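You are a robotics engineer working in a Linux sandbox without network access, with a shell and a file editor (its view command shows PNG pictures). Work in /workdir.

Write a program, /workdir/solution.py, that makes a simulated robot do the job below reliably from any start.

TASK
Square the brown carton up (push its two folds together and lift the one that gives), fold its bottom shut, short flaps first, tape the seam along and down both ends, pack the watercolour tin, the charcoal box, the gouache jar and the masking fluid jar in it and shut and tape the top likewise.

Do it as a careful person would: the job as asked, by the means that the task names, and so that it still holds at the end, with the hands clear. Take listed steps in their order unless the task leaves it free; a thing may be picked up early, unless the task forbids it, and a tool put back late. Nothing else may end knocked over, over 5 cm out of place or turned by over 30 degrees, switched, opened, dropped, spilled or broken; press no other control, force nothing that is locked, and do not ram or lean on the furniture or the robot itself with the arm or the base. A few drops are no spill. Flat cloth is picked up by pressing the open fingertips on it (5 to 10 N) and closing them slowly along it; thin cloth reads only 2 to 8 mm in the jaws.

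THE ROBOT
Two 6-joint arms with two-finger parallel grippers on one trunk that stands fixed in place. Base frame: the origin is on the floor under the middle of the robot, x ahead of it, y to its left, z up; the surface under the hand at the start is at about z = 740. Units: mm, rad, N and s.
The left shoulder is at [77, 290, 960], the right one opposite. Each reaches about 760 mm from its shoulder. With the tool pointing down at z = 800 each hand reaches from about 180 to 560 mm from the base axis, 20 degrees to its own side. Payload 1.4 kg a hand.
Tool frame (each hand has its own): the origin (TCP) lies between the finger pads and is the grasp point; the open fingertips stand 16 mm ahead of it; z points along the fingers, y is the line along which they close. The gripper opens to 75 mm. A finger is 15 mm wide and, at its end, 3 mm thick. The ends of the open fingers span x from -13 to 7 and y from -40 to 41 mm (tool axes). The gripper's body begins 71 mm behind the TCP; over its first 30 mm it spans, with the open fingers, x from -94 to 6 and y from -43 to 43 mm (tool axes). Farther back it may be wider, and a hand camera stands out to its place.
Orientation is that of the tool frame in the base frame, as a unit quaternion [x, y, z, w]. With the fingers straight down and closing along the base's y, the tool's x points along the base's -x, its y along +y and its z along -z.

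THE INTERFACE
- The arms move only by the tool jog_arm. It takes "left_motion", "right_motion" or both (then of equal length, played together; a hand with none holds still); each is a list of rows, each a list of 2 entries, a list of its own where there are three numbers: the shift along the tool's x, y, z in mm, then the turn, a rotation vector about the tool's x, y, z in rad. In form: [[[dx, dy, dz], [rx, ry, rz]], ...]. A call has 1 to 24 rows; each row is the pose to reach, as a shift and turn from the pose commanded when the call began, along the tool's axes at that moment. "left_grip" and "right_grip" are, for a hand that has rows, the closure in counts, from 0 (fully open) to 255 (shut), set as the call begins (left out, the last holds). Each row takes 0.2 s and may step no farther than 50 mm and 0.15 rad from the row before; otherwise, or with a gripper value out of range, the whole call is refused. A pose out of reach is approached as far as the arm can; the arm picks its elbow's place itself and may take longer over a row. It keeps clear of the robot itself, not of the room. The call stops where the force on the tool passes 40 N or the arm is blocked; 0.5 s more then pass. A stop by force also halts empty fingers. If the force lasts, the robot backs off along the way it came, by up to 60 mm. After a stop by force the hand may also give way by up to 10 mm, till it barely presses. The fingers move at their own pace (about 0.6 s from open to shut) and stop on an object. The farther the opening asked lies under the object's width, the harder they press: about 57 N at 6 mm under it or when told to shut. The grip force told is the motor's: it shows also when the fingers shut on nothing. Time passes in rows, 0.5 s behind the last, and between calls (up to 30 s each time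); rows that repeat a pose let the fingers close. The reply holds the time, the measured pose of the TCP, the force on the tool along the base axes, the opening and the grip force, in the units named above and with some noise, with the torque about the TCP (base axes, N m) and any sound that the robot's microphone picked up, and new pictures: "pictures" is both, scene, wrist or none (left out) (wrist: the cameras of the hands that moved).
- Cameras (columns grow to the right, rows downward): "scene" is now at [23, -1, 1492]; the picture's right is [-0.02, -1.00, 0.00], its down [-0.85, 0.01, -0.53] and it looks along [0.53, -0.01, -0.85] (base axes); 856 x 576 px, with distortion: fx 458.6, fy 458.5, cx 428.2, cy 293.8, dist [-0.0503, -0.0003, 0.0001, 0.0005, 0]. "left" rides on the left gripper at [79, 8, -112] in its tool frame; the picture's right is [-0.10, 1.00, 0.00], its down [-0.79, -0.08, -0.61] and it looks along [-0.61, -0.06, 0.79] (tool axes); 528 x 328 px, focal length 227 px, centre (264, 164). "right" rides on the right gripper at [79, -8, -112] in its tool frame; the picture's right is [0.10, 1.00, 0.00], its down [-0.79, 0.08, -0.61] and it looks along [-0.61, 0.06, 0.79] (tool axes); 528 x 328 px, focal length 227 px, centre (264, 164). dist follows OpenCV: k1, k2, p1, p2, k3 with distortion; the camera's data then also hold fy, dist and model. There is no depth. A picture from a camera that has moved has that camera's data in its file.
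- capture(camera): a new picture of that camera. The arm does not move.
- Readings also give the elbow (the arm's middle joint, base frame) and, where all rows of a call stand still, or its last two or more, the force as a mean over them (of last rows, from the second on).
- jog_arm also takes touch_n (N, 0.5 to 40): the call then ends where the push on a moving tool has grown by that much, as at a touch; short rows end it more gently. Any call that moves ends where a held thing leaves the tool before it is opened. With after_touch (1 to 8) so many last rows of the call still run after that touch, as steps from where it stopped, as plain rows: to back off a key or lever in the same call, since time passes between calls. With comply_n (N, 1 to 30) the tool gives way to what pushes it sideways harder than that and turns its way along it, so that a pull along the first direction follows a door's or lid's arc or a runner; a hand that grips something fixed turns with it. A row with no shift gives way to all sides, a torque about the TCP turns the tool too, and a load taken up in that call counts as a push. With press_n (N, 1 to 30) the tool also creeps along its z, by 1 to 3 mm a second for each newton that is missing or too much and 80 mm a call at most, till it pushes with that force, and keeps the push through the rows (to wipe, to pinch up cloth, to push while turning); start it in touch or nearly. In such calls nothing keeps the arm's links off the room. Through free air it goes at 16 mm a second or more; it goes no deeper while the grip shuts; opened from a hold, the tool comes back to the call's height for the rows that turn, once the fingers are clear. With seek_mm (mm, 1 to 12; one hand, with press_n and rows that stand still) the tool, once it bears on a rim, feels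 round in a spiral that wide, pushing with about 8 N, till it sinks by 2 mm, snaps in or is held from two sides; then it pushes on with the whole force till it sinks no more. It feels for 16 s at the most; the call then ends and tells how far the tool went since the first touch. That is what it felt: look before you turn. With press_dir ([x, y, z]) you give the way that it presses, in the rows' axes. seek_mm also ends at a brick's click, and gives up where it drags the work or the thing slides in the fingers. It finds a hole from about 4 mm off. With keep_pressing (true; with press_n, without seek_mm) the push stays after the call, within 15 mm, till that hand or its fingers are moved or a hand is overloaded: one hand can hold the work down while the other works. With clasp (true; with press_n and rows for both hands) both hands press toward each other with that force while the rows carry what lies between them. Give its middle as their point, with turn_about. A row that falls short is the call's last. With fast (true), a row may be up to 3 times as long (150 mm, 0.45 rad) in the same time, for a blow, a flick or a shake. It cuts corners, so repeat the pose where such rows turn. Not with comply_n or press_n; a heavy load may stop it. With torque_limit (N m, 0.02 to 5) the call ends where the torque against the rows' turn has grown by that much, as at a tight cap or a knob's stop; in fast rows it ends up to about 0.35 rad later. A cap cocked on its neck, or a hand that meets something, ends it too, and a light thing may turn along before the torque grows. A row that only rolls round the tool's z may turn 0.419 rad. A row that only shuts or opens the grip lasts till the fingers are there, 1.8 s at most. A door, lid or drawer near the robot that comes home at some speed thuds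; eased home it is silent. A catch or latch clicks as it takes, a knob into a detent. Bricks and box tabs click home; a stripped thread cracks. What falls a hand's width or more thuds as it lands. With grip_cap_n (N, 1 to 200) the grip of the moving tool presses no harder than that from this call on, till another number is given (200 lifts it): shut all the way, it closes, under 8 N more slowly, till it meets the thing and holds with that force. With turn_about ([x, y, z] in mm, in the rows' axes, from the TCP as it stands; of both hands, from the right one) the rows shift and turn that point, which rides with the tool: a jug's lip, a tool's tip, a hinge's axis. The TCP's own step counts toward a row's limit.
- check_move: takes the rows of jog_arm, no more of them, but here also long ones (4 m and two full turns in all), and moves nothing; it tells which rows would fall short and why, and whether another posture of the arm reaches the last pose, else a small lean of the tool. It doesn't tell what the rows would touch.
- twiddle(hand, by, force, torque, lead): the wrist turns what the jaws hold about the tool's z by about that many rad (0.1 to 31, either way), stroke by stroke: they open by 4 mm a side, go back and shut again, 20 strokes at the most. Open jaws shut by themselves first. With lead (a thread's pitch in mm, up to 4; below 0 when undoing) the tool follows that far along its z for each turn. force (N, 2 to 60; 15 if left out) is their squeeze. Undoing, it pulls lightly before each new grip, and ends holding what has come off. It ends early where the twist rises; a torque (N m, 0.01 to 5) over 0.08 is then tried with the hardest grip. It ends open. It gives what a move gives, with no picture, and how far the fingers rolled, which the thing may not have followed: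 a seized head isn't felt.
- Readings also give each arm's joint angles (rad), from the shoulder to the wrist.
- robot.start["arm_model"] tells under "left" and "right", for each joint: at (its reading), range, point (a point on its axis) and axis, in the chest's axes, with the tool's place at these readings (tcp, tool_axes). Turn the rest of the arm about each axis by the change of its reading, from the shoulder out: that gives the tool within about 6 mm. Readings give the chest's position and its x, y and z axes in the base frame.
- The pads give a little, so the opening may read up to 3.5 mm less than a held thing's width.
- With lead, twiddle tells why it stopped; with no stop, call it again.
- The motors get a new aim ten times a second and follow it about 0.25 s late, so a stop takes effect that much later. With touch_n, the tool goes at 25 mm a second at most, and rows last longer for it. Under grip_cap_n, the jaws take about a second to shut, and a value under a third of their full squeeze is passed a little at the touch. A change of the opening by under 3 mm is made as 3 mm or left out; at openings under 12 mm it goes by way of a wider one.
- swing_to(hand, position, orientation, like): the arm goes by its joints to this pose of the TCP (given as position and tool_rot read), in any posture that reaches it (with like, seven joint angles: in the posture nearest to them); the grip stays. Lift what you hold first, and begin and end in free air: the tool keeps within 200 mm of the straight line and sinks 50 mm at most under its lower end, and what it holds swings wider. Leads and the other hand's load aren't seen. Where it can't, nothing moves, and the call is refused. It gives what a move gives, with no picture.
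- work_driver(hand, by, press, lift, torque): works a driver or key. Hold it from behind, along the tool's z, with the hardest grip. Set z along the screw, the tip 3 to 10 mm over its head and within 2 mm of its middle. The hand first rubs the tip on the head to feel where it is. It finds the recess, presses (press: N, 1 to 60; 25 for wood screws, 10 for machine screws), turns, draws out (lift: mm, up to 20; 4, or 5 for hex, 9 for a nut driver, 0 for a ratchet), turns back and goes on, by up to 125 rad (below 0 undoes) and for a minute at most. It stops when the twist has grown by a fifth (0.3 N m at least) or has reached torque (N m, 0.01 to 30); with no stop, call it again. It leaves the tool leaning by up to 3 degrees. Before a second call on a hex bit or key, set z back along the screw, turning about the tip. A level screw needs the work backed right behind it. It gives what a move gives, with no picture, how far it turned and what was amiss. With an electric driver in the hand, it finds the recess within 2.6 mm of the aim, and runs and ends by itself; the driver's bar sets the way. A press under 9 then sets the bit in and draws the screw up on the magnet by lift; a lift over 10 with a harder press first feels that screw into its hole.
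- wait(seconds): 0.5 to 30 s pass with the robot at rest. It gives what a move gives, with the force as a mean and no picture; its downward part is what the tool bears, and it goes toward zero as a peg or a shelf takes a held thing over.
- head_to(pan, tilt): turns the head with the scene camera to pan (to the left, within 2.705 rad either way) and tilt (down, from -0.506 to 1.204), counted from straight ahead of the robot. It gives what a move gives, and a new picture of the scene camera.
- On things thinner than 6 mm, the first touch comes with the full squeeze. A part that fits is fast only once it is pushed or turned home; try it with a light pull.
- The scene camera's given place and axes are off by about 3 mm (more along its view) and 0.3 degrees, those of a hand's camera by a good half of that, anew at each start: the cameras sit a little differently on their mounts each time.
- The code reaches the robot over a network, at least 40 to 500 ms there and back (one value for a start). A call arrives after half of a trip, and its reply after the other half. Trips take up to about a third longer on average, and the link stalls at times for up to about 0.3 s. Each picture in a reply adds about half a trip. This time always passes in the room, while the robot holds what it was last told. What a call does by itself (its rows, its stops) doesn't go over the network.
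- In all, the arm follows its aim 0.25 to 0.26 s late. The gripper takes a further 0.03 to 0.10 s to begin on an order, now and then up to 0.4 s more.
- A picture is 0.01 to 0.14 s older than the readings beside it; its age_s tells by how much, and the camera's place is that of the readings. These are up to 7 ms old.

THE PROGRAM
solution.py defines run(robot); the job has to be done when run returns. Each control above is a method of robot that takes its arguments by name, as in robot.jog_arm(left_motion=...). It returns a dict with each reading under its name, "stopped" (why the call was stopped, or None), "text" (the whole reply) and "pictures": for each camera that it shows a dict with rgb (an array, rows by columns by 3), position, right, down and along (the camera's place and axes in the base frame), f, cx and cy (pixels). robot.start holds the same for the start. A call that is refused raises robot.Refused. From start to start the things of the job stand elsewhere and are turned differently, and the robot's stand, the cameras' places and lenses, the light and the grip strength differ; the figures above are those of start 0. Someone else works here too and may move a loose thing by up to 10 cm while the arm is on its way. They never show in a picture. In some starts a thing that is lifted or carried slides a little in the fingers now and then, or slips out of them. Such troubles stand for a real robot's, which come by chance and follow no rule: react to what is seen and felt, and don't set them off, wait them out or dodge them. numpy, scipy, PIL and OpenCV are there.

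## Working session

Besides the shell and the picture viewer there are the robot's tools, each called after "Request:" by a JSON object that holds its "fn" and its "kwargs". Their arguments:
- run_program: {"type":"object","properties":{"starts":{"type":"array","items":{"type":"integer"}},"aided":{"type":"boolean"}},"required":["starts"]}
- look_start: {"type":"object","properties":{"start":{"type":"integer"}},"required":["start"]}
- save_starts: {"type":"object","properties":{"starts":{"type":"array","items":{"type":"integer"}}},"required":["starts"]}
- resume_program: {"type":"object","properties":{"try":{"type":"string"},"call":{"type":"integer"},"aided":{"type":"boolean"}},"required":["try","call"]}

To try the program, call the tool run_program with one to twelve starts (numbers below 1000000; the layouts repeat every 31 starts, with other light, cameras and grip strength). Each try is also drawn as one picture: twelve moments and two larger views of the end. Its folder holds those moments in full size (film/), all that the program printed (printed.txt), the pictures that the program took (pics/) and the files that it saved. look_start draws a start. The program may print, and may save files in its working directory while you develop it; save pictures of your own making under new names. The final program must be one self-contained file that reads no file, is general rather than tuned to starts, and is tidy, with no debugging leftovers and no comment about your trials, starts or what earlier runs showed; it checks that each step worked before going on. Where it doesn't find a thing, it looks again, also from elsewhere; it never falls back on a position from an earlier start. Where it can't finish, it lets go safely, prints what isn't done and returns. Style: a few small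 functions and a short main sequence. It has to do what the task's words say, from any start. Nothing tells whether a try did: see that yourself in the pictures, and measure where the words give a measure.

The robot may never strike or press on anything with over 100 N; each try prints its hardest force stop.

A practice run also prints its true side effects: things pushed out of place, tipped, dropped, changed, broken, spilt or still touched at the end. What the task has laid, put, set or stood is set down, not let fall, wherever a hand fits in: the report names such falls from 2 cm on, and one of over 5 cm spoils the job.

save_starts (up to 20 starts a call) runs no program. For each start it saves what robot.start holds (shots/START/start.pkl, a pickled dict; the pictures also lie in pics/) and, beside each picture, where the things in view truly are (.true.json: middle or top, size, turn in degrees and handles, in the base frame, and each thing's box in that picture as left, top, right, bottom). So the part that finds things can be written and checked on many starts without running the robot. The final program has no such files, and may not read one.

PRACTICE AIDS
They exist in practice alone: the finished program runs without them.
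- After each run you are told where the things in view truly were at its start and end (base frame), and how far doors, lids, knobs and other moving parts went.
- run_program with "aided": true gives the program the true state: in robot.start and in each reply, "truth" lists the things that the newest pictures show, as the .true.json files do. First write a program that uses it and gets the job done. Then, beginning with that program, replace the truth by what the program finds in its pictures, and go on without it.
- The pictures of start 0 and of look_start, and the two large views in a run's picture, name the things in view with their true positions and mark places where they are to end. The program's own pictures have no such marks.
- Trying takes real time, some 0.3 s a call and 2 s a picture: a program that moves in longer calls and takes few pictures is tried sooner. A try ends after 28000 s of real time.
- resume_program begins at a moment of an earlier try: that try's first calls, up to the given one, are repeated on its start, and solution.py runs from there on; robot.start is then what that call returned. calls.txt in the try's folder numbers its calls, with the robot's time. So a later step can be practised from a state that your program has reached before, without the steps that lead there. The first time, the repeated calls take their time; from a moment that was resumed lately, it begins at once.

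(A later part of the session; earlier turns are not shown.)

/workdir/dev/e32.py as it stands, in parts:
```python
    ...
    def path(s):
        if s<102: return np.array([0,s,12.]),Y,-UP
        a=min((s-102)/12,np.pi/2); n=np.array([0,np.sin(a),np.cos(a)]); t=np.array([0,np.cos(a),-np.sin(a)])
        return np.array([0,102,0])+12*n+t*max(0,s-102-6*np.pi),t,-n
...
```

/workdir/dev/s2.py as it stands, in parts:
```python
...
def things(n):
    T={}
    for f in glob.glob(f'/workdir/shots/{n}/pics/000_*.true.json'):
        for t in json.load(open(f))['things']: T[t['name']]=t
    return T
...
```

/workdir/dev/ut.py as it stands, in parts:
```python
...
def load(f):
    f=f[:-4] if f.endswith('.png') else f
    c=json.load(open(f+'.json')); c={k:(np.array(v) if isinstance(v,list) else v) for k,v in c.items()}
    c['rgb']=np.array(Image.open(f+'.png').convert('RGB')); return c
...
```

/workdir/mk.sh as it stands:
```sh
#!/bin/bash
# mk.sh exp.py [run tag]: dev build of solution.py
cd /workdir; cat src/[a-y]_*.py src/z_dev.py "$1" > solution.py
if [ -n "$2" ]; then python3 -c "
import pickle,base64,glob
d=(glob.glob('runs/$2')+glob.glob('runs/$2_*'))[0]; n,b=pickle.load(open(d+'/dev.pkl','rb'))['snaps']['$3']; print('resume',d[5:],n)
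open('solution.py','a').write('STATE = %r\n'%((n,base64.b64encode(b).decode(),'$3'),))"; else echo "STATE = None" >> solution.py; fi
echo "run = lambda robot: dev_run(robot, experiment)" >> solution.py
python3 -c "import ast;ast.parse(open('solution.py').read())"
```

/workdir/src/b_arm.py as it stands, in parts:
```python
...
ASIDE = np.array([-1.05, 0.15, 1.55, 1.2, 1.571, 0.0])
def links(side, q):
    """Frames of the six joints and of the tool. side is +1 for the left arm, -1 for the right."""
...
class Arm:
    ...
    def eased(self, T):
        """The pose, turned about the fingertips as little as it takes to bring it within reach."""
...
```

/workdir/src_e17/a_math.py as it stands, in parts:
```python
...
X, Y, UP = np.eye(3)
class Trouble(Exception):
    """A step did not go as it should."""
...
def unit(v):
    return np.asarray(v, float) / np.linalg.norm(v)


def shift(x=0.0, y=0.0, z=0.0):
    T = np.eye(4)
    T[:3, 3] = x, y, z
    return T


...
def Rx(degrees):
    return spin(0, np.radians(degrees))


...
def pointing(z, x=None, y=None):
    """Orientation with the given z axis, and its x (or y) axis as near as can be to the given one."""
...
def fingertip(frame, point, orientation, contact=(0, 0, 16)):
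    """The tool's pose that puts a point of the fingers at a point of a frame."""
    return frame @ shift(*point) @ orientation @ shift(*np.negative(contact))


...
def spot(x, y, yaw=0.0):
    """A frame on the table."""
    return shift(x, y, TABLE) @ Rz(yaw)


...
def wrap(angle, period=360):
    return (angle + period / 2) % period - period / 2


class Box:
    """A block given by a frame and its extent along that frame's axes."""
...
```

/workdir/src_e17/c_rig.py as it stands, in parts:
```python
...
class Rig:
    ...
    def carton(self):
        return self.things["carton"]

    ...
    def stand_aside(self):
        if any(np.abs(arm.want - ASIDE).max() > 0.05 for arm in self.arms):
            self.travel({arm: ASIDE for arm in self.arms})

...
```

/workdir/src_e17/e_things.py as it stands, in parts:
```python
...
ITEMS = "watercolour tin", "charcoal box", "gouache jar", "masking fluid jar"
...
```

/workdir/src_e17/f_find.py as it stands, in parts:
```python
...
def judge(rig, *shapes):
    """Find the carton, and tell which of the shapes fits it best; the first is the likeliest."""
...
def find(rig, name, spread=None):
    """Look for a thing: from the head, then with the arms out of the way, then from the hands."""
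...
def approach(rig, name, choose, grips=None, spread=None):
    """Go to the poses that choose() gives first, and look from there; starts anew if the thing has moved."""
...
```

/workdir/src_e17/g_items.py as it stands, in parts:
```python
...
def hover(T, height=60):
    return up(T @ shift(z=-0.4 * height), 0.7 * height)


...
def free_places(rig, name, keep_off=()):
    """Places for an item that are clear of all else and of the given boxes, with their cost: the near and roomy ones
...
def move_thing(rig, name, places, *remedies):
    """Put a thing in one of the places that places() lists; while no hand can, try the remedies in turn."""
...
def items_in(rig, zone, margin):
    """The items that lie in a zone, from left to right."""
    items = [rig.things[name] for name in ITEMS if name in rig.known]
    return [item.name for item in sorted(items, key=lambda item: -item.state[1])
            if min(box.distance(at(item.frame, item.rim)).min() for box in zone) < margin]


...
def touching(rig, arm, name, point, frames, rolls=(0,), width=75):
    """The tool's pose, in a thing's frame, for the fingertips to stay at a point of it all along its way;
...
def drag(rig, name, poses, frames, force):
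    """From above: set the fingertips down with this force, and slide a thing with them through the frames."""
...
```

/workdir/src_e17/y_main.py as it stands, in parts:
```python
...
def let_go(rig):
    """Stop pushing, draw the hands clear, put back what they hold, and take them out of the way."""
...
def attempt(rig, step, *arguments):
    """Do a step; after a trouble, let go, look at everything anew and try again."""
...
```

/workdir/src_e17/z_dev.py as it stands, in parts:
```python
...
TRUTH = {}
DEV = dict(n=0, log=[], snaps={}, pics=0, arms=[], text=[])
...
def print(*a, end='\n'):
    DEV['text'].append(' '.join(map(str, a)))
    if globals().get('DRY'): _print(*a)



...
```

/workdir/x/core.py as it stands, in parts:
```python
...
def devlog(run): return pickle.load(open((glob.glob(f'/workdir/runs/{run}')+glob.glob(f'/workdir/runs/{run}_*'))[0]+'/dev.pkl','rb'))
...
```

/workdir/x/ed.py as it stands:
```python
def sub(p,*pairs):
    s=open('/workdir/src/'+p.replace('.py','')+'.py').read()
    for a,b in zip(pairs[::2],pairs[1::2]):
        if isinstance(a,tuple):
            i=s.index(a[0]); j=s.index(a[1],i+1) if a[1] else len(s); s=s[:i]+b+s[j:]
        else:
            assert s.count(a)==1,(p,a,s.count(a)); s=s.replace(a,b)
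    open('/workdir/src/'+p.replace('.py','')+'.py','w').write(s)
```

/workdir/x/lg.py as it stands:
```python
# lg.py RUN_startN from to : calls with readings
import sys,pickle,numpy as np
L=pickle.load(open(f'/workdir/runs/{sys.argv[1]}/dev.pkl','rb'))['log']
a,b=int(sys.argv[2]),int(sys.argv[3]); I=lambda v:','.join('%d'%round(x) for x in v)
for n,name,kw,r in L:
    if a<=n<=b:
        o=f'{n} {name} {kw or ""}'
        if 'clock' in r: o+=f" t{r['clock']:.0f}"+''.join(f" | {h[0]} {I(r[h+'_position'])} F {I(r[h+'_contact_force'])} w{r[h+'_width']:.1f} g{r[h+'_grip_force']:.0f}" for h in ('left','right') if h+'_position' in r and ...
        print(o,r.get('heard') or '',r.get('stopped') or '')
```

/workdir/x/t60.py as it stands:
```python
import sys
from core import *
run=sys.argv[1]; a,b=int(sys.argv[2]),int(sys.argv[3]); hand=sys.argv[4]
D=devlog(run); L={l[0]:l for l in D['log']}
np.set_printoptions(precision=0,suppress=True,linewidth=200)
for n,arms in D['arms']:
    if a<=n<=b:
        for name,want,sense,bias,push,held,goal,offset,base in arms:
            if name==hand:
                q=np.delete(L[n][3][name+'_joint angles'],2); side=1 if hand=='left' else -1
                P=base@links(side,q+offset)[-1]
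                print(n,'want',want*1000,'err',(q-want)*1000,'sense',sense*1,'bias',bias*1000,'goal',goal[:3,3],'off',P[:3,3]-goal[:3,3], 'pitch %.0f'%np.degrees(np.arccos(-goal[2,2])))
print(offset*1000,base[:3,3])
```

View /workdir/x/a.png

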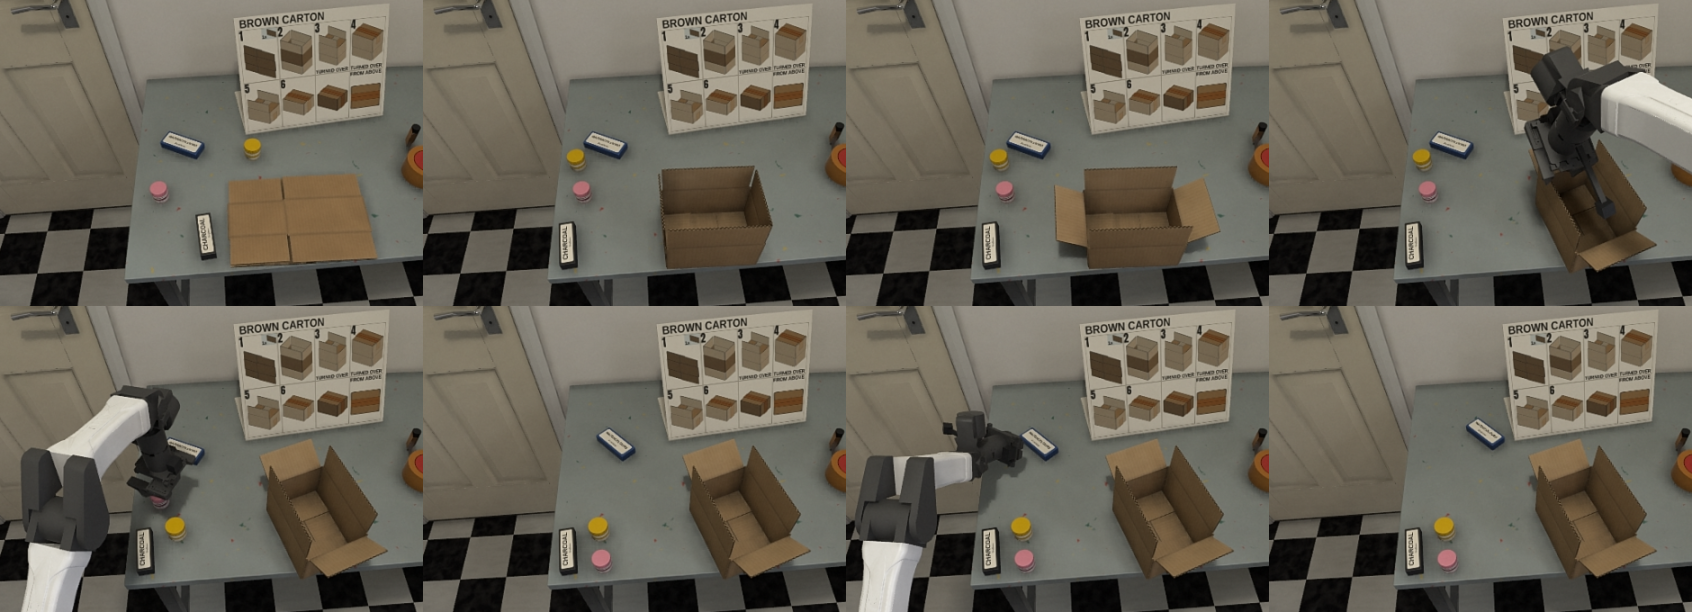

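```bash
cd /workdir/x; cat > e19.py <<'E'
from ed import sub
sub('h_square',
'''        return fingertip(carton.frame, (0, y, z), Rx(-arm.side * tilt) @ pointing(-UP, y=Y), edge[arm])
''','''        return arm.eased(fingertip(carton.frame, (0, y, z), Rx(-arm.side * tilt) @ pointing(-UP, y=Y), edge[arm]))
''',
'''        shape = judge(rig, *((angle, 0, 0, 0, 0, 0) for angle in (2, 85, 60, 40, 22)))
        if rig.carton.state[3] > 72:
            return
        if shape:
            break
''','''        judge(rig, *((angle, 0, 0, 0, 0, 0) for angle in (2, 85, 60, 40, 22)))
        if rig.carton.state[3] > 72:
            return
        if rig.carton.state[3] > 12:
            break
        rig.carton.state[3] = 2
''')
sub('f_find',
'''    """Find the carton, and tell which of the shapes fits it best; the first is the likeliest."""
''','''    """Find the carton, and tell which of the shapes fits it best. The first is the likeliest, and one that fits only
    when it is turned far round is unlikely."""
''',
'''        results.append((share * (1 if results else 1.04), carton.state))
''','''        turned = abs(wrap(carton.state[2] - place[2], 180)) > 60
        results.append((share * (1 if results else 1.04) * (0.85 if turned else 1), carton.state))
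''')
E
python3 e19.py; cat > tin1.py <<'E'
def experiment(rig):
    attempt(rig, get_ready)
    name = ITEMS[0]; item = rig.things[name]; hand = rig.left
    x, y, _ = item.state
    lane = Box(spot(x, y, np.degrees(np.arctan2(y - 300, x - 60))), (-260, 30), (-85, 85), (0, 99))
    for other in items_in(rig, [lane], 0):
        if other != name:
            attempt(rig, lambda rig: move_thing(rig, other, lambda: free_places(rig, other, [lane])))
    def truth():
        rig.stand_aside(); find(rig, name); t = TRUTH[name]; return t['centre'], t['yaw']
    V = [((90, -90), 12, 6), ((0,), 75, 6), ((90, -90), 0, 6), ((45, -45), 12, 6), ((90, -90), 12, 3), ((90, -90), 12, 10)]
    k = int(rig.robot.start['left_position'][2] * 10) % 6
    for rolls, width, force in V[k:] + V[:k]:
        a = truth()
        way = unit(np.r_[(60, 300) - item.state[:2], 0])
        def choose():
            frames = [shift(*way * s) @ item.frame for s in np.linspace(0, 30, 4)]
            T = touching(rig, hand, name, (0, 0, item.height), frames, rolls, width)
            if T is None: raise Trouble('none')
            return {hand: hover(item.frame @ T), rig.right: ASIDE}, {hand: T}, frames
        try:
            _, poses, frames = approach(rig, name, choose, width)
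            n = DEV['n']
            drag(rig, name, poses, frames, force)
            b = truth()
            print('DRAG', rolls, width, force, 'pitch %.0f' % np.degrees(np.arccos(-poses[hand][2, 2])), '#', n, a, b, 'moved %.0f' % np.linalg.norm(np.subtract(a[0], b[0])))
        except Trouble as t:
            print('DRAG', rolls, width, force, t); let_go(rig)
    print('DONE')
E
cd ..; ./mk.sh x/tin1.py
```

```text
(no output)
```

Request:
{"fn": "run_program", "kwargs": {"starts": [11,600,1003], "aided": true}}

```text
start 11: the program ran to its end; ended at 272 s after 143 calls; force stops 3, the hardest at 40 N; side effects: none; picture: runs/090_start11/film.png
truly, at the start (base frame, mm): brown carton middle [475.0, -89.0, 742.0], turned -92.0 degrees; watercolour tin middle [730.0, 126.0, 751.0], turned 151.0 degrees; brown carton inside top [430.0, -87.0, 813.0], turned -92.0 degrees; charcoal box middle [436.0, 66.0, 753.0], turned -84.0 degrees; gouache jar middle [687.0, -66.0, 761.0], turned 105.0 degrees; masking fluid jar middle [565.0, 178.0, 761.0], turned -84.0 degrees; brown carton back bottom flap middle [384.0, -226.0, 751.0], turned to 0.0 degrees (shut 90.0, open 0.0); brown carton back wall middle [470.0, -229.0, 751.0], turned to 178.0 degrees (shut 90.0, open 0.0); brown carton front bottom flap middle [389.0, -86.0, 742.0], turned to 0.0 degrees (shut 90.0, open 0.0); brown carton left bottom flap middle [393.0, -56.0, 748.0], turned to 0.0 degrees (shut 90.0, open 0.0); brown carton left wall middle [476.0, -59.0, 748.0], turned to 2.0 degrees (shut 90.0, open 0.0); brown carton back top flap middle [556.0, -231.0, 751.0], turned to 0.0 degrees (shut 90.0, open 0.0); brown carton front top flap middle [561.0, -92.0,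 742.0], turned to 0.0 degrees (shut 90.0, open 0.0); brown carton left top flap middle [558.0, -61.0, 748.0], turned to 0.0 degrees (shut 90.0, open 0.0); red tape gun middle [553.0, -535.0, 769.0], turned 26.0 degrees
truly, at the end (base frame, mm): brown carton middle [475.0, -89.0, 742.0], turned -92.0 degrees; watercolour tin middle [626.0, 155.0, 751.0], turned 152.0 degrees; charcoal box middle [436.0, 66.0, 753.0], turned -84.0 degrees; frame side middle [472.0, -754.0, 827.0], turned -90.0 degrees; frame side middle [472.0, -821.0, 827.0], turned 90.0 degrees; wooden holder middle [472.0, -788.0, 753.0], turned -90.0 degrees; red tape gun middle [553.0, -535.0, 769.0], turned 26.0 degrees
truly, parts that move: brown carton back bottom flap turns from 90 (shut) to 0 (open) degrees: 0 at the start, 0 to 0 on the way, 0 at the end; brown carton back wall turns from 90 (shut) to 0 (open) degrees: 178 at the start, 178 to 178 on the way, 178 at the end; brown carton front bottom flap turns from 90 (shut) to 0 (open) degrees: 0 at the start, 0 to 0 on the way, 0 at the end; brown carton left bottom flap turns from 90 (shut) to 0 (open) degrees: 0 at the start, 0 to 0 on the way, 0 at the end; brown carton left wall turns from 90 (shut) to 0 (open) degrees: 2 at the start, 2 to 2 on the way, 2 at the end; brown carton back top flap turns from 90 (shut) to 0 (open) degrees: 0 at the start, 0 to 0 on the way, 0 at the end; brown carton front top flap turns from 90 (shut) to 0 (open) degrees: 0 at the start, 0 to 0 on the way, 0 at the end; brown carton left top flap turns from 90 (shut) to 0 (open) degrees: 0 at the start, 0 to 0 on the way, 0 at the end
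DONE cpu 13

start 600: the program ran to its end; ended at 348 s after 182 calls; force stops 3, the hardest at 40 N; side effects: none; picture: runs/090_start600/film.png
truly, at the start (base frame, mm): brown carton middle [475.0, -89.0, 742.0], turned -92.0 degrees; watercolour tin middle [730.0, 126.0, 751.0], turned 151.0 degrees; brown carton inside top [430.0, -87.0, 813.0], turned -92.0 degrees; charcoal box middle [436.0, 66.0, 753.0], turned -84.0 degrees; gouache jar middle [687.0, -66.0, 761.0], turned 105.0 degrees; masking fluid jar middle [565.0, 178.0, 761.0], turned -84.0 degrees; brown carton back bottom flap middle [384.0, -226.0, 751.0], turned to 0.0 degrees (shut 90.0, open 0.0); brown carton front bottom flap middle [389.0, -86.0, 742.0], turned to 0.0 degrees (shut 90.0, open 0.0); brown carton back wall middle [470.0, -229.0, 751.0], turned to 178.0 degrees (shut 90.0, open 0.0); brown carton left bottom flap middle [393.0, -56.0, 748.0], turned to 0.0 degrees (shut 90.0, open 0.0); brown carton left wall middle [476.0, -59.0, 748.0], turned to 2.0 degrees (shut 90.0, open 0.0); brown carton back top flap middle [556.0, -231.0, 751.0], turned to 0.0 degrees (shut 90.0, open 0.0); brown carton front top flap middle [561.0, -92.0, 742.0], turned to 0.0 degrees (shut 90.0, open 0.0); brown carton left top flap middle [558.0, -61.0, 748.0], turned to 0.0 degrees (shut 90.0, open 0.0); red tape gun middle [553.0, -535.0, 769.0], turned 26.0 degrees
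truly, at the end (base frame, mm): watercolour tin middle [463.0, 214.0, 751.0], turned 149.0 degrees; charcoal box middle [436.0, 66.0, 753.0], turned -84.0 degrees; gouache jar middle [687.0, -66.0, 761.0], turned 105.0 degrees; masking fluid jar middle [408.0, 215.0, 761.0], turned -83.0 degrees; frame side middle [472.0, -754.0, 827.0], turned -90.0 degrees; frame side middle [472.0, -821.0, 827.0], turned 90.0 degrees; wooden holder middle [472.0, -788.0, 753.0], turned -90.0 degrees; red tape gun middle [553.0, -535.0, 769.0], turned 26.0 degrees
truly, parts that move: brown carton back bottom flap turns from 90 (shut) to 0 (open) degrees: 0 at the start, 0 to 0 on the way, 0 at the end; brown carton front bottom flap turns from 90 (shut) to 0 (open) degrees: 0 at the start, 0 to 0 on the way, 0 at the end; brown carton back wall turns from 90 (shut) to 0 (open) degrees: 178 at the start, 178 to 178 on the way, 178 at the end; brown carton left bottom flap turns from 90 (shut) to 0 (open) degrees: 0 at the start, 0 to 0 on the way, 0 at the end; brown carton left wall turns from 90 (shut) to 0 (open) degrees: 2 at the start, 2 to 2 on the way, 2 at the end; brown carton back top flap turns from 90 (shut) to 0 (open) degrees: 0 at the start, 0 to 0 on the way, 0 at the end; brown carton front top flap turns from 90 (shut) to 0 (open) degrees: 0 at the start, 0 to 0 on the way, 0 at the end; brown carton left top flap turns from 90 (shut) to 0 (open) degrees: 0 at the start, 0 to 0 on the way, 0 at the end
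DONE cpu 13

start 1003: the program ran to its end; ended at 260 s after 125 calls; force stops 0; side effects: none; picture: runs/090_start1003/film.png
truly, at the start (base frame, mm): brown carton middle [475.0, -89.0, 742.0], turned -92.0 degrees; watercolour tin middle [730.0, 126.0, 751.0], turned 151.0 degrees; brown carton inside top [430.0, -87.0, 813.0], turned -92.0 degrees; charcoal box middle [436.0, 66.0, 753.0], turned -84.0 degrees; gouache jar middle [687.0, -66.0, 761.0], turned 105.0 degrees; masking fluid jar middle [565.0, 178.0, 761.0], turned -84.0 degrees; brown carton back bottom flap middle [384.0, -226.0, 751.0], turned to 0.0 degrees (shut 90.0, open 0.0); brown carton front bottom flap middle [389.0, -86.0, 742.0], turned to 0.0 degrees (shut 90.0, open 0.0); brown carton back wall middle [470.0, -229.0, 751.0], turned to 178.0 degrees (shut 90.0, open 0.0); brown carton left bottom flap middle [393.0, -56.0, 748.0], turned to 0.0 degrees (shut 90.0, open 0.0); brown carton left wall middle [476.0, -59.0, 748.0], turned to 2.0 degrees (shut 90.0, open 0.0); brown carton back top flap middle [556.0, -231.0, 751.0], turned to 0.0 degrees (shut 90.0, open 0.0); brown carton front top flap middle [561.0, -92.0, 742.0], turned to 0.0 degrees (shut 90.0, open 0.0); brown carton left top flap middle [558.0, -61.0, 748.0], turned to 0.0 degrees (shut 90.0, open 0.0); red tape gun middle [553.0, -535.0, 769.0], turned 26.0 degrees
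truly, at the end (base frame, mm): watercolour tin middle [527.0, 193.0, 751.0], turned 154.0 degrees; charcoal box middle [436.0, 66.0, 753.0], turned -84.0 degrees; gouache jar middle [687.0, -66.0, 761.0], turned 105.0 degrees; masking fluid jar middle [409.0, 217.0, 761.0], turned -84.0 degrees; frame side middle [472.0, -754.0, 827.0], turned -90.0 degrees; frame side middle [472.0, -821.0, 827.0], turned 90.0 degrees; wooden holder middle [472.0, -788.0, 753.0], turned -90.0 degrees; red tape gun middle [553.0, -535.0, 769.0], turned 26.0 degrees
truly, parts that move: brown carton back bottom flap turns from 90 (shut) to 0 (open) degrees: 0 at the start, 0 to 0 on the way, 0 at the end; brown carton front bottom flap turns from 90 (shut) to 0 (open) degrees: 0 at the start, 0 to 0 on the way, 0 at the end; brown carton back wall turns from 90 (shut) to 0 (open) degrees: 178 at the start, 178 to 178 on the way, 178 at the end; brown carton left bottom flap turns from 90 (shut) to 0 (open) degrees: 0 at the start, 0 to 0 on the way, 0 at the end; brown carton left wall turns from 90 (shut) to 0 (open) degrees: 2 at the start, 2 to 2 on the way, 2 at the end; brown carton back top flap turns from 90 (shut) to 0 (open) degrees: 0 at the start, 0 to 0 on the way, 0 at the end; brown carton front top flap turns from 90 (shut) to 0 (open) degrees: 0 at the start, 0 to 0 on the way, 0 at the end; brown carton left top flap turns from 90 (shut) to 0 (open) degrees: 0 at the start, 0 to 0 on the way, 0 at the end
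DONE cpu 10
```

```bash
cd /workdir; for d in runs/090_*; do echo $d; grep -E "DRAG|Trouble|MOVED" $d/log.txt | cut -c1-190; done; cd x; for r in 090_start11 090_start600; do python3 lg.py $r 23 200 l | grep -B4 -A1 "40 N\|passed" | cut -c1-130; done
```

```text
runs/090_start1003
DRAG (45, -45) 12 6 pitch 43 # 47 ([730.0, 126.0, 751.0], 151.0) ([688.0, 142.0, 751.0], 148.0) moved 45
DRAG (90, -90) 12 3 pitch 25 # 60 ([688.0, 142.0, 751.0], 148.0) ([682.0, 146.0, 751.0], 150.0) moved 7
DRAG (90, -90) 12 10 pitch 25 # 74 ([682.0, 146.0, 751.0], 150.0) ([631.0, 163.0, 751.0], 151.0) moved 54
DRAG (90, -90) 12 6 pitch 15 # 88 ([631.0, 163.0, 751.0], 151.0) ([595.0, 175.0, 751.0], 151.0) moved 38
DRAG (0,) 75 6 pitch 15 # 101 ([595.0, 175.0, 751.0], 151.0) ([560.0, 183.0, 751.0], 152.0) moved 36
DRAG (90, -90) 0 6 pitch 15 # 114 ([560.0, 183.0, 751.0], 152.0) ([527.0, 193.0, 751.0], 154.0) moved 34
runs/090_start11
Trouble: the fingers don't get round the masking fluid jar.
DRAG (0,) 75 6 pitch 50 # 64 ([730.0, 126.0, 751.0], 151.0) ([730.0, 126.0, 751.0], 151.0) moved 0
DRAG (90, -90) 0 6 a move ended early: stopped in row 3 (left hand): the force on the tool passed its limit at 40 N (the readings are from after the stop); the commanded pose is now the meas
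DRAG (45, -45) 12 6 a move ended early: stopped in row 3 (left hand): the force on the tool passed its limit at 40 N (the readings are from after the stop); the commanded pose is now the mea
  MOVED ('watercolour tin', (np.float64(12.42993399131493), np.float64(0.00767124455728357)))
DRAG (90, -90) 12 3 pitch 43 # 107 ([743.0, 125.0, 751.0], 151.0) ([720.0, 127.0, 751.0], 152.0) moved 23
DRAG (90, -90) 12 10 pitch 35 # 119 ([720.0, 127.0, 751.0], 152.0) ([664.0, 139.0, 751.0], 152.0) moved 57
DRAG (90, -90) 12 6 pitch 25 # 132 ([664.0, 139.0, 751.0], 152.0) ([626.0, 155.0, 751.0], 152.0) moved 41
runs/090_start600
Trouble: a move ended early: stopped in row 4 (left hand): the arm was blocked (hand on something outside); the commanded pose is now the measured one.
Trouble: a move ended early: stopped in row 5 (left hand): the force on the tool passed its limit at 40 N (the readings are from after the stop); the commanded pose is now the measured one.
Trouble: a move ended early: stopped in row 6 (left hand): the force on the tool passed its limit at 40 N (the readings are from after the stop); the commanded pose is now the measured one.
Trouble: a move ended early: stopped in row 2 (left hand): the force on the tool passed its limit at 40 N (the readings are from after the stop); the commanded pose is now the measured one.
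DRAG (0,) 75 6 pitch 50 # 100 ([730.0, 126.0, 751.0], 151.0) ([726.0, 129.0, 751.0], 145.0) moved 5
  MOVED ('watercolour tin', (np.float64(57.06546761765112), np.float64(0.011262477878033212)))
DRAG (90, -90) 0 6 pitch 25 # 117 ([726.0, 129.0, 751.0], 145.0) ([616.0, 136.0, 751.0], 145.0) moved 110
DRAG (45, -45) 12 6 pitch 15 # 130 ([616.0, 136.0, 751.0], 145.0) ([581.0, 156.0, 751.0], 145.0) moved 40
DRAG (90, -90) 12 3 pitch 15 # 143 ([581.0, 156.0, 751.0], 145.0) ([540.0, 173.0, 751.0], 146.0) moved 44
DRAG (90, -90) 12 10 pitch 15 # 157 ([540.0, 173.0, 751.0], 146.0) ([501.0, 194.0, 751.0], 148.0) moved 44
DRAG (90, -90) 12 6 pitch 15 # 171 ([501.0, 194.0, 751.0], 148.0) ([463.0, 214.0, 751.0], 149.0) moved 43
33 jog_arm  t62 | l 570,180,750 F 3,-1,-1 w75.0 g0  
34 jog_arm  t63 | l 581,178,762 F 4,-1,5 w75.0 g0  
35 jog_arm  t65 | l 577,178,762 F -5,1,1 w75.0 g0  
36 swing_to {'hand': 'right', 'position': [213.23414204504633, -572.1913713829896, 1080.1635312762148], 'orientation': [0.49613315
37 jog_arm  t68 | l 583,176,777 F -9,3,3 w75.0 g0  stopped in row 5 (left hand): the force on the tool passed its limit at 40 N (t
38 jog_arm  t69 | l 570,180,765 F -21,3,1 w75.0 g0  
--
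75 jog_arm {'left_grip': 255, 'grip_cap_n': 200, 'right_grip': 255} t136 | l 707,122,862 F -1,1,1 w0.0 g41  
76 capture {'camera': 'left'}  
77 capture {'camera': 'scene'}  
78 jog_arm  t138 | l 745,115,847 F -5,1,6 w0.0 g41  
79 jog_arm  t140 | l 742,115,834 F 0,0,-1 w0.0 g0  stopped in row 3 (left hand): the force on the tool passed its limit at 40 N (t
80 jog_arm  t141 | l 741,115,829 F 4,-2,-1 w0.0 g0  
--
88 jog_arm {'left_grip': 214, 'grip_cap_n': 200, 'right_grip': 214} t164 | l 706,125,852 F -4,2,0 w12.1 g0  
89 capture {'camera': 'left'}  
90 capture {'camera': 'scene'}  
91 jog_arm  t166 | l 755,114,855 F -6,1,8 w11.7 g0  
92 jog_arm  t168 | l 752,114,854 F -4,2,0 w11.9 g0  stopped in row 3 (left hand): the force on the tool passed its limit at 40 N (
93 jog_arm  t169 | l 741,118,823 F -14,4,-2 w12.1 g0  
39 swing_to {'hand': 'left', 'position': [579.7344622942159, 170.14579025899044, 839.9153112493021], 'orientation': [-0.4857904452
40 jog_arm  t78 | l 591,170,801 F 5,1,0 w39.2 g21  
41 jog_arm  t79 | l 597,172,781 F -4,1,0 w39.2 g21  
42 jog_arm  t81 | l 581,172,826 F 3,-1,-1 w39.2 g21  
43 jog_arm  t83 | l 594,170,767 F 4,0,2 w39.2 g21  stopped in row 5 (left hand): the force on the tool passed its limit at 40 N (t
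44 jog_arm  t84 | l 594,170,767 F 2,-1,-1 w39.2 g22  
--
46 swing_to {'hand': 'right', 'position': [212.5987393150642, -569.3693580360549, 1077.736273909141], 'orientation': [0.4918636798
47 jog_arm  t90 | l 610,167,862 F -26,4,-7 w39.2 g20  
48 swing_to {'hand': 'left', 'position': [590.5372091090308, 169.78655576230392, 875.6079168721697], 'orientation': [-0.4850003976
49 jog_arm  t92 | l 598,170,827 F 4,-1,-1 w39.2 g21  
50 jog_arm  t94 | l 599,170,783 F -4,0,3 w39.2 g21  stopped in row 6 (left hand): the force on the tool passed its limit at 40 N (
51 jog_arm  t96 | l 581,173,766 F -18,3,-2 w39.2 g21  
--
55 jog_arm  t103 | l 582,174,780 F 3,0,-1 w39.2 g21  stopped in row 6 (left hand): the arm was blocked; the commanded pose is now 
56 jog_arm  t105 | l 593,171,820 F -13,2,-2 w39.2 g21  
57 swing_to {'hand': 'left', 'position': [600.2881723000692, 169.96351681287788, 818.8968639069287], 'orientation': [-0.4867328925
58 jog_arm  t107 | l 586,172,805 F -14,2,-2 w39.2 g21  
59 jog_arm  t109 | l 576,174,774 F -2,2,3 w39.2 g20  stopped in row 2 (left hand): the force on the tool passed its limit at 40 N 
60 jog_arm  t110 | l 579,174,770 F 4,0,-1 w39.2 g21  
```

```bash
cd /workdir/x; python3 t60.py 090_start11 26 40 left | cut -c1-200; python3 t60.py 090_start11 75 80 left| cut -c1-200;  python3 t60.py 090_start11 88 93 left| cut -c1-200; python3 t60.py 090_start11 104 114 left| cut -c1-200; echo; python3 t60.py 090_start600 26 62 left| cut -c1-200; python3 lg.py 090_start600 26 40 l | cut -c1-170
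```

```text
26 want [ 158. 1126.  666. 1234. 1540. 1180.] err [ -1. -11.   2.   5.   5.   3.] sense [-1.  1. -1.  1.  1.  1.] bias [0. 0. 0. 0. 0. 0.] goal [560. 185. 834.] off [0. 1. 5.] pitch nan
29 want [ 146. 1211.  621. 1194. 1540. 1168.] err [  2.  19. -29.   2.   3.   3.] sense [-1.  1. -1. -1.  1. -1.] bias [0. 0. 0. 0. 0. 0.] goal [570. 190. 803.] off [ 4. -1. -2.] pitch nan
30 want [ 146. 1211.  621. 1194. 1540. 1168.] err [  2.   4. -62.  10.   3.  -4.] sense [-1. -1. -1.  1.  1. -1.] bias [ 0. -4.  0. 13.  0.  0.] goal [570. 190. 803.] off [11. -2. 13.] pitch nan
33 want [ 146. 1305.  573. 1148. 1540. 1167.] err [ -3.  30.  31.   2.  -4. -10.] sense [-1.  1.  1. -1.  1. -1.] bias [ 0. -2.  0.  4.  0.  0.] goal [577. 189. 768.] off [-14.   3. -21.] pitch 0
34 want [ 143. 1335.  604. 1150. 1536. 1157.] err [ -0. -29.  14. -36.  -2.   0.] sense [ 0. -0.  0. -0.  0.  0.] bias [0. 0. 0. 0. 0. 0.] goal [562. 192. 747.] off [11. -2. 10.] pitch 4
37 want [ 143. 1323.  430. 1336. 1536. 1157.] err [  -5.  -24.  146. -181.  -28.    0.] sense [-0. -1. -1.  1.  0. -0.] bias [0. 0. 0. 0. 0. 0.] goal [565. 191. 797.] off [ 10.  -4. -25.] pitch 4
38 want [ 143. 1330.  514. 1245. 1536. 1157.] err [  4. -33. 107. -83.  10.   0.] sense [ 1.  1. -1.  1.  1. -0.] bias [0. 0. 0. 0. 0. 0.] goal [564. 192. 772.] off [ -2.  -0. -11.] pitch 4
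40 want [-1050.   150.  1550.  1200.  1571.     0.] err [ -6.   9. -23.   6.   0.  -3.] sense [-1. -1.  1. -1.  1. -1.] bias [0. 0. 0. 0. 0. 0.] goal [ 224.  565. 1002.] off [0. 4. 3.] pitch 7
[  3.  -5.  19. -27. -15.  84.] [-3. -4.  4.]
75 want [  333.  1150.   782.   487.  1593. -1525.] err [ 7. -3. -9.  3.  4.  0.] sense [ 1.  1. -1. -1.  1. -1.] bias [-0. -0.  0. -0.  0. -0.] goal [704. 142. 837.] off [ 0. -4.  5.] pitch 35
78 want [  328.  1441.   430.   546.  1588. -1533.] err [   4.  -92.   73. -101.    5.   -8.] sense [-1.  1. -1.  1. -1. -1.] bias [-0. -0.  0. -0.  0. -0.] goal [726. 137. 778.] off [17. -8. 47.] pit
79 want [  328.  1441.   430.   546.  1588. -1533.] err [   9.  -97.  141. -157.   26.  -19.] sense [-1.  1. -1.  1. -1.  1.] bias [-4. 56.  0. 64. -5.  8.] goal [726. 137. 778.] off [15. -7. 32.] pit
80 want [  337.  1344.   571.   389.  1614. -1552.] err [  0.  12. -18.  16.  -1.   0.] sense [ 0.  0. -0.  0.  0.  0.] bias [0. 0. 0. 0. 0. 0.] goal [741. 130. 810.] off [-1.  0. -3.] pitch 42
[  3.  -5.  19. -27. -15.  84.] [-3. -4.  4.]
88 want [ 310. 1121.  857.  300. 1588. -764.] err [ 6.  3. -5.  5.  4.  1.] sense [ 1.  1. -1. -1.  1. -1.] bias [0. 0. 0. 0. 0. 0.] goal [704. 141. 832.] off [-1. -3. -1.] pitch 43
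91 want [ 303. 1438.  448.  391. 1574. -779.] err [  4. -61.  -6. -82.   6.  -5.] sense [-1.  1. -1.  1. -1. -1.] bias [0. 0. 0. 0. 0. 0.] goal [730. 136. 775.] off [24. -9. 56.] pitch 43
92 want [ 303. 1438.  448.  391. 1574. -779.] err [   8. -110.  105. -145.   18.  -31.] sense [-1.  1. -1.  1. -1. -1.] bias [-4. 64.  0. 85. -6.  0.] goal [730. 136. 775.] off [21. -9. 54.] pitch 43
93 want [ 311. 1328.  553.  246. 1592. -810.] err [ 0. 11. 49.  5. -4.  4.] sense [ 0. -0.  0. -0.  0.  0.] bias [0. 0. 0. 0. 0. 0.] goal [751. 127. 829.] off [-12.   3. -29.] pitch 52
[  3.  -5.  19. -27. -15.  84.] [-3. -4.  4.]
104 want [ 183. 1134.  912.  231. 1502. 1500.] err [   28.    34.   -78.   134.   -60. -1409.] sense [-1. -1.  1. -1.  1.  1.] bias [0. 0. 0. 0. 0. 0.] goal [723. 132. 833.] off [-41.  19. -37.] pitch
105 want [ 183. 1134.  912.  231. 1502. 1500.] err [-1. 13.  6.  1.  1. -6.] sense [-1. -1.  1. -1.  1.  1.] bias [0. 0. 0. 0. 0. 0.] goal [723. 132. 833.] off [ -3.   1. -11.] pitch 43
108 want [ 172. 1314.  781.  182. 1498. 1495.] err [ -3. -15.  22. -20.  -2.  -1.] sense [-1.  1. -1. -1. -1. -1.] bias [0. 0. 0. 0. 0. 0.] goal [737. 136. 777.] off [1. 2. 4.] pitch 43
109 want [ 172. 1314.  781.  182. 1498. 1495.] err [ 3. -8.  6. -6. -2.  1.] sense [ 1.  1. -1.  1. -1. -1.] bias [3. 4. 0. 9. 0. 0.] goal [737. 136. 777.] off [ 1. -2.  4.] pitch 43
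110 want [ 172. 1320.  781.  177. 1498. 1495.] err [ 4. -4. -6.  3. -1. -1.] sense [ 1.  1. -1. -1. -1. -1.] bias [3. 4. 0. 9. 0. 0.] goal [737. 136. 774.] off [ 1. -3.  4.] pitch 43
111 want [ 182. 1172. 1086.   19. 1502. 1499.] err [  1.   4. -16. -21.  13.   9.] sense [ 0. -1.  1. -1.  0.  0.] bias [3. 1. 0. 2. 0. 0.] goal [710. 135. 774.] off [ 8. -0.  7.] pitch 43
112 want [ 182. 1172. 1086.   19. 1502. 1499.] err [  0. -11.  10. -21.   2.   2.] sense [ 0. -1.  1.  1. -1. -1.] bias [  3.  -3.  16.  23. -13.  -9.] goal [710. 135. 774.] off [ 3. -0.  6.] pitch 43
113 want [ 180.  984. 1205.   88. 1500. 1498.] err [ 2. -0. 13. 11. -8. -9.] sense [-1. -1.  1.  1. -1. -1.] bias [  3.  -1.   7.  15. -13.  -9.] goal [694. 139. 833.] off [-7. -1. -7.] pitch 43
114 want [-1050.   150.  1550.  1200.  1571.     0.] err [ 5. -3.  7. -3. -5.  9.] sense [-1. -1.  1.  1.  1. -1.] bias [ 0. -0.  1.  0. -8. -0.] goal [ 224.  565. 1002.] off [ 2. -2. -1.] pitch 7
[  3.  -5.  19. -27. -15.  84.] [-3. -4.  4.]

28 want [ 153. 1231.  579. 1215. 1544. 1175.] err [ -3. -13.  21. -19.   1.   1.] sense [-1.  1. -1. -1. -1. -1.] bias [0. 0. 0. 0. 0. 0.] goal [578. 183. 803.] off [2. 1. 1.] pitch 0
29 want [ 153. 1231.  579. 1215. 1544. 1175.] err [  2.   5. -14.   1.  -1.  -0.] sense [ 1.  1. -1.  1. -1. -1.] bias [3. 3. 0. 8. 0. 0.] goal [578. 183. 803.] off [ 2. -2.  1.] pitch 0
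32 want [ 155. 1304.  573. 1148. 1544. 1178.] err [  2.  33. -30.  14.  -1.  -2.] sense [ 1.  1.  1. -1. -1. -0.] bias [3. 2. 0. 3. 0. 0.] goal [583. 181. 768.] off [-2. -1. -9.] pitch 0
33 want [ 155. 1304.  573. 1148. 1544. 1178.] err [ 2. 19. -1.  7. -8. -2.] sense [ 1.  1.  1. -1. -1. -0.] bias [3. 2. 0. 3. 0. 0.] goal [583. 181. 768.] off [-5. -1. -8.] pitch 0
34 want [ 155. 1300.  430. 1296. 1544. 1178.] err [   2.  -19.  190. -160.   -8.   -2.] sense [ 1.  0. -1.  1. -1. -0.] bias [3. 2. 0. 1. 0. 0.] goal [583. 181. 806.] off [ -5.  -1. -38.] pitch 0
35 want [ 157. 1281.  620. 1136. 1536. 1176.] err [  0.   2.  -6. -15.   0.   0.] sense [ 0. -0.  0. -0.  0.  0.] bias [0. 0. 0. 0. 0. 0.] goal [578. 180. 768.] off [ 5. -1.  0.] pitch 1
38 want [ 157. 1268.  430. 1339. 1536. 1176.] err [  -2.  -76.  146. -201.    0.    0.] sense [ 0. -1. -1.  1.  0.  0.] bias [0. 0. 0. 0. 0. 0.] goal [578. 180. 823.] off [25. -3.  1.] pitch 1
41 want [ 155. 1300.  430. 1296. 1544. 1178.] err [  -3.  -33.  195. -228.   -3.   -2.] sense [-1.  1. -1. -1.  1.  1.] bias [0. 0. 0. 0. 0. 0.] goal [583. 181. 806.] off [ 13.  -1. -33.] pitch 0
42 want [ 155. 1300.  430. 1296. 1544. 1178.] err [   2. -143.  226. -125.    1.    0.] sense [ 1. -1. -1.  1.  1.  1.] bias [  3. -63.   0. 128.   0.   0.] goal [583. 181. 806.] off [-2. -0. 14.] pit
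43 want [ 155. 1304.  573. 1148. 1544. 1178.] err [   2.  -37.  106. -129.    2.    0.] sense [ 1.  1.  1. -1.  1.  1.] bias [  3. -58.   0.  48.   0.   0.] goal [583. 181. 768.] off [10. -2. -8.] pit
44 want [ 157. 1267.  679. 1019. 1546. 1178.] err [-0. -3.  3. -1.  0.  0.] sense [0. 0. 0. 0. 0. 0.] bias [0. 0. 0. 0. 0. 0.] goal [593. 179. 760.] off [ 0. -0.  1.] pitch 3
47 want [ 157. 1210.  430. 1325. 1546. 1178.] err [  -0.  -76.  153. -198.   -1.   -0.] sense [ 0. -1. -1.  1.  0.  0.] bias [0. 0. 0. 0. 0. 0.] goal [590. 179. 852.] off [21. -3.  0.] pitch 3
50 want [ 155. 1300.  430. 1296. 1544. 1178.] err [  -5.   -8.  137. -193.  -13.    2.] sense [-1.  1. -1. -1. -1. -0.] bias [0. 0. 0. 0. 0. 0.] goal [583. 181. 806.] off [ 15.  -2. -31.] pitch 0
51 want [ 150. 1292.  567. 1103. 1531. 1180.] err [ 0.  7. 49. 16.  0.  0.] sense [-0. -0.  0. -0.  0.  0.] bias [0. 0. 0. 0. 0. 0.] goal [598. 179. 776.] off [-18.   3. -15.] pitch 4
54 want [ 150. 1258.  430. 1274. 1531. 1180.] err [   0.    9.  216. -147.   -2.    0.] sense [-0. -1. -1.  1.  0.  0.] bias [0. 0. 0. 0. 0. 0.] goal [598. 179. 828.] off [-21.   3. -59.] pitch 4
55 want [ 149. 1262.  430. 1270. 1531. 1179.] err [  -1.   10.  183. -129.   -2.    1.] sense [-0.  1. -1.  1.  1. -0.] bias [0. 0. 0. 0. 0. 0.] goal [595. 180. 826.] off [-14.   2. -51.] pitch 4
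56 want [ 149. 1267.  518. 1177. 1531. 1179.] err [  1. -59.  70. -15.   0.   1.] sense [ 0. -0. -1.  1.  1. -0.] bias [0. 0. 0. 0. 0. 0.] goal [596. 180. 801.] off [-4.  0. 12.] pitch 4
59 want [ 155. 1300.  430. 1296. 1544. 1178.] err [  -7.  -29.  212. -163.  -15.    2.] sense [ 1.  1. -1.  1.  1. -1.] bias [0. 0. 0. 0. 0. 0.] goal [583. 181. 806.] off [ -7.   2. -38.] pitch 0
60 want [ 148. 1271.  642. 1133. 1529. 1180.] err [  2.  19. -26.   1.   0.   0.] sense [-0. -0.  0. -0.  0.  0.] bias [0. 0. 0. 0. 0. 0.] goal [576. 183. 768.] off [ 3. -1. -3.] pitch 1
[ -2.  -7.  13. -22. -12.  83.] [ 1. -4.  2.]
26 capture {'camera': 'left'}  
27 capture {'camera': 'scene'}  
28 jog_arm  t59 | l 581,176,810 F -4,0,0 w75.1 g0  
29 jog_arm  t60 | l 581,173,810 F 0,0,1 w75.1 g0  
30 capture {'camera': 'left'}  
31 capture {'camera': 'scene'}  
32 jog_arm  t63 | l 581,172,764 F 3,0,4 w74.7 g0  
33 jog_arm {'left_grip': 255, 'grip_cap_n': 22} t67 | l 578,171,764 F -6,1,0 w39.2 g21  
34 jog_arm  t69 | l 579,171,774 F -1,0,2 w39.2 g21  stopped in row 4 (left hand): the arm was blocked (hand on something outside); the commanded pose is now the measured 
35 jog_arm  t71 | l 583,170,774 F 5,0,-1 w39.2 g22  
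36 jog_arm  t73 | l 581,170,772 F 3,-1,-1 w39.2 g21  
37 swing_to {'hand': 'right', 'position': [214.8710340411929, -572.5601430467827, 1078.8142204107141], 'orientation': [0.4963183039201961, 0.8608126400346623, -0.05628177
38 jog_arm  t76 | l 603,168,832 F -22,3,-6 w39.2 g21  
39 swing_to {'hand': 'left', 'position': [579.7344622942159, 170.14579025899044, 839.9153112493021], 'orientation': [-0.4857904452955483, 0.871589953324739, -0.0540599704
40 jog_arm  t78 | l 591,170,801 F 5,1,0 w39.2 g21  /workdir/x/t60.py:12: RuntimeWarning: invalid value encountered in arccos
  print(n,'want',want*1000,'err',(q-want)*1000,'sense',sense*1,'bias',bias*1000,'goal',goal[:3,3],'off',P[:3,3]-goal[:3,3], 'pitch %.0f'%np.degrees(np.arccos(-goal[2,2])))
```

```bash
cd /workdir/x; cat > t64.py <<'E'
import glob,collections
from core import *
R=[]
for d in sorted(glob.glob('../runs/0[89][03678]_*')+glob.glob('../runs/07[678]_*')):
    if not os.path.exists(d+'/dev.pkl'): continue
    D=devlog(d.split('/')[-1]); L={l[0]:l for l in D['log']}
    for n,arms in D['arms']:
        for name,want,sense,bias,push,held,goal,offset,base in arms:
            if want[2]<1.1 and not np.any(push) and (n+1 not in dict(D['arms']) or not np.allclose(dict(D['arms'])[n+1][0][1],want) or 1):
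                r=L[n][3]; q=np.delete(r[name+'_joint angles'],2); side=1 if name=='left' else -1
                if abs(q-want)[[0,4,5]].max()>0.08: continue
                P=base@links(side,q+offset)[-1]
                R.append((want[2]+bias[2]+0.014*sense[2],q[2],np.linalg.norm(P[:3,3]-goal[:3,3]),abs((q-want)[1:4].sum())*1000,bool(r['stopped']) and 'left the tool' not in r['stopped'],np.linalg.norm(r[name+'_contact_force']),held))
R=np.array(R,float)
for a,b in zip([0,.4,.46,.5,.53,.56,.59,.62,.65,.68,.72,.76,.8,.9,1.0],[.4,.46,.5,.53,.56,.59,.62,.65,.68,.72,.76,.8,.9,1.0,1.1]):
    S=R[(R[:,0]>=a)&(R[:,0]<b)]
    if len(S): print('%.2f-%.2f n=%3d q2 med %.2f min %.2f | pos err med %.0f p90 %.0f | pitch med %.0f p90 %.0f | stops %d | F p90 %.0f'%(a,b,len(S),np.median(S[:,1]),S[:,1].min(),np.median(S[:,2]),np.percentile(S[:,2],90),np.median(S[:,3]),np.percentile(S[:,3],90),S[:,4].sum(),np.percentile(S[:,5],90)))
E
python3 t64.py; python3 - <<'E'
import pickle
s=pickle.load(open('/workdir/shots/0/start.pkl','rb')); 
for j in s['arm_model']['left']['joints'] if 'joints' in s['arm_model']['left'] else s['arm_model']['left']: print(j if not isinstance(j,dict) else (j['range']))
E
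```

```text
0.00-0.40 n= 13 q2 med 0.39 min 0.30 | pos err med 6 p90 34 | pitch med 17 p90 91 | stops 1 | F p90 9
0.40-0.46 n= 30 q2 med 0.57 min 0.41 | pos err med 26 p90 53 | pitch med 60 p90 122 | stops 8 | F p90 14
0.46-0.50 n= 31 q2 med 0.52 min 0.45 | pos err med 6 p90 12 | pitch med 8 p90 42 | stops 0 | F p90 7
0.50-0.53 n= 45 q2 med 0.53 min 0.47 | pos err med 5 p90 18 | pitch med 9 p90 42 | stops 1 | F p90 5
0.53-0.56 n= 61 q2 med 0.56 min 0.50 | pos err med 6 p90 18 | pitch med 11 p90 60 | stops 1 | F p90 6
0.56-0.59 n= 77 q2 med 0.59 min 0.52 | pos err med 5 p90 10 | pitch med 8 p90 31 | stops 1 | F p90 6
0.59-0.62 n=103 q2 med 0.62 min 0.56 | pos err med 4 p90 11 | pitch med 8 p90 25 | stops 0 | F p90 6
0.62-0.65 n=103 q2 med 0.65 min 0.58 | pos err med 4 p90 11 | pitch med 8 p90 24 | stops 0 | F p90 6
0.65-0.68 n=125 q2 med 0.67 min 0.62 | pos err med 5 p90 11 | pitch med 8 p90 26 | stops 0 | F p90 6
0.68-0.72 n=214 q2 med 0.71 min 0.65 | pos err med 5 p90 13 | pitch med 7 p90 25 | stops 0 | F p90 6
0.72-0.76 n=236 q2 med 0.75 min 0.70 | pos err med 5 p90 10 | pitch med 8 p90 21 | stops 0 | F p90 6
0.76-0.80 n=312 q2 med 0.79 min 0.72 | pos err med 4 p90 10 | pitch med 7 p90 21 | stops 0 | F p90 6
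0.80-0.90 n=1013 q2 med 0.86 min 0.76 | pos err med 4 p90 8 | pitch med 6 p90 19 | stops 0 | F p90 5
0.90-1.00 n=1085 q2 med 0.96 min 0.87 | pos err med 3 p90 7 | pitch med 5 p90 14 | stops 0 | F p90 5
1.00-1.10 n=876 q2 med 1.05 min 0.96 | pos err med 3 p90 7 | pitch med 5 p90 15 | stops 0 | F p90 5
at
range
point
axis
slides
tcp
tool_axes
```

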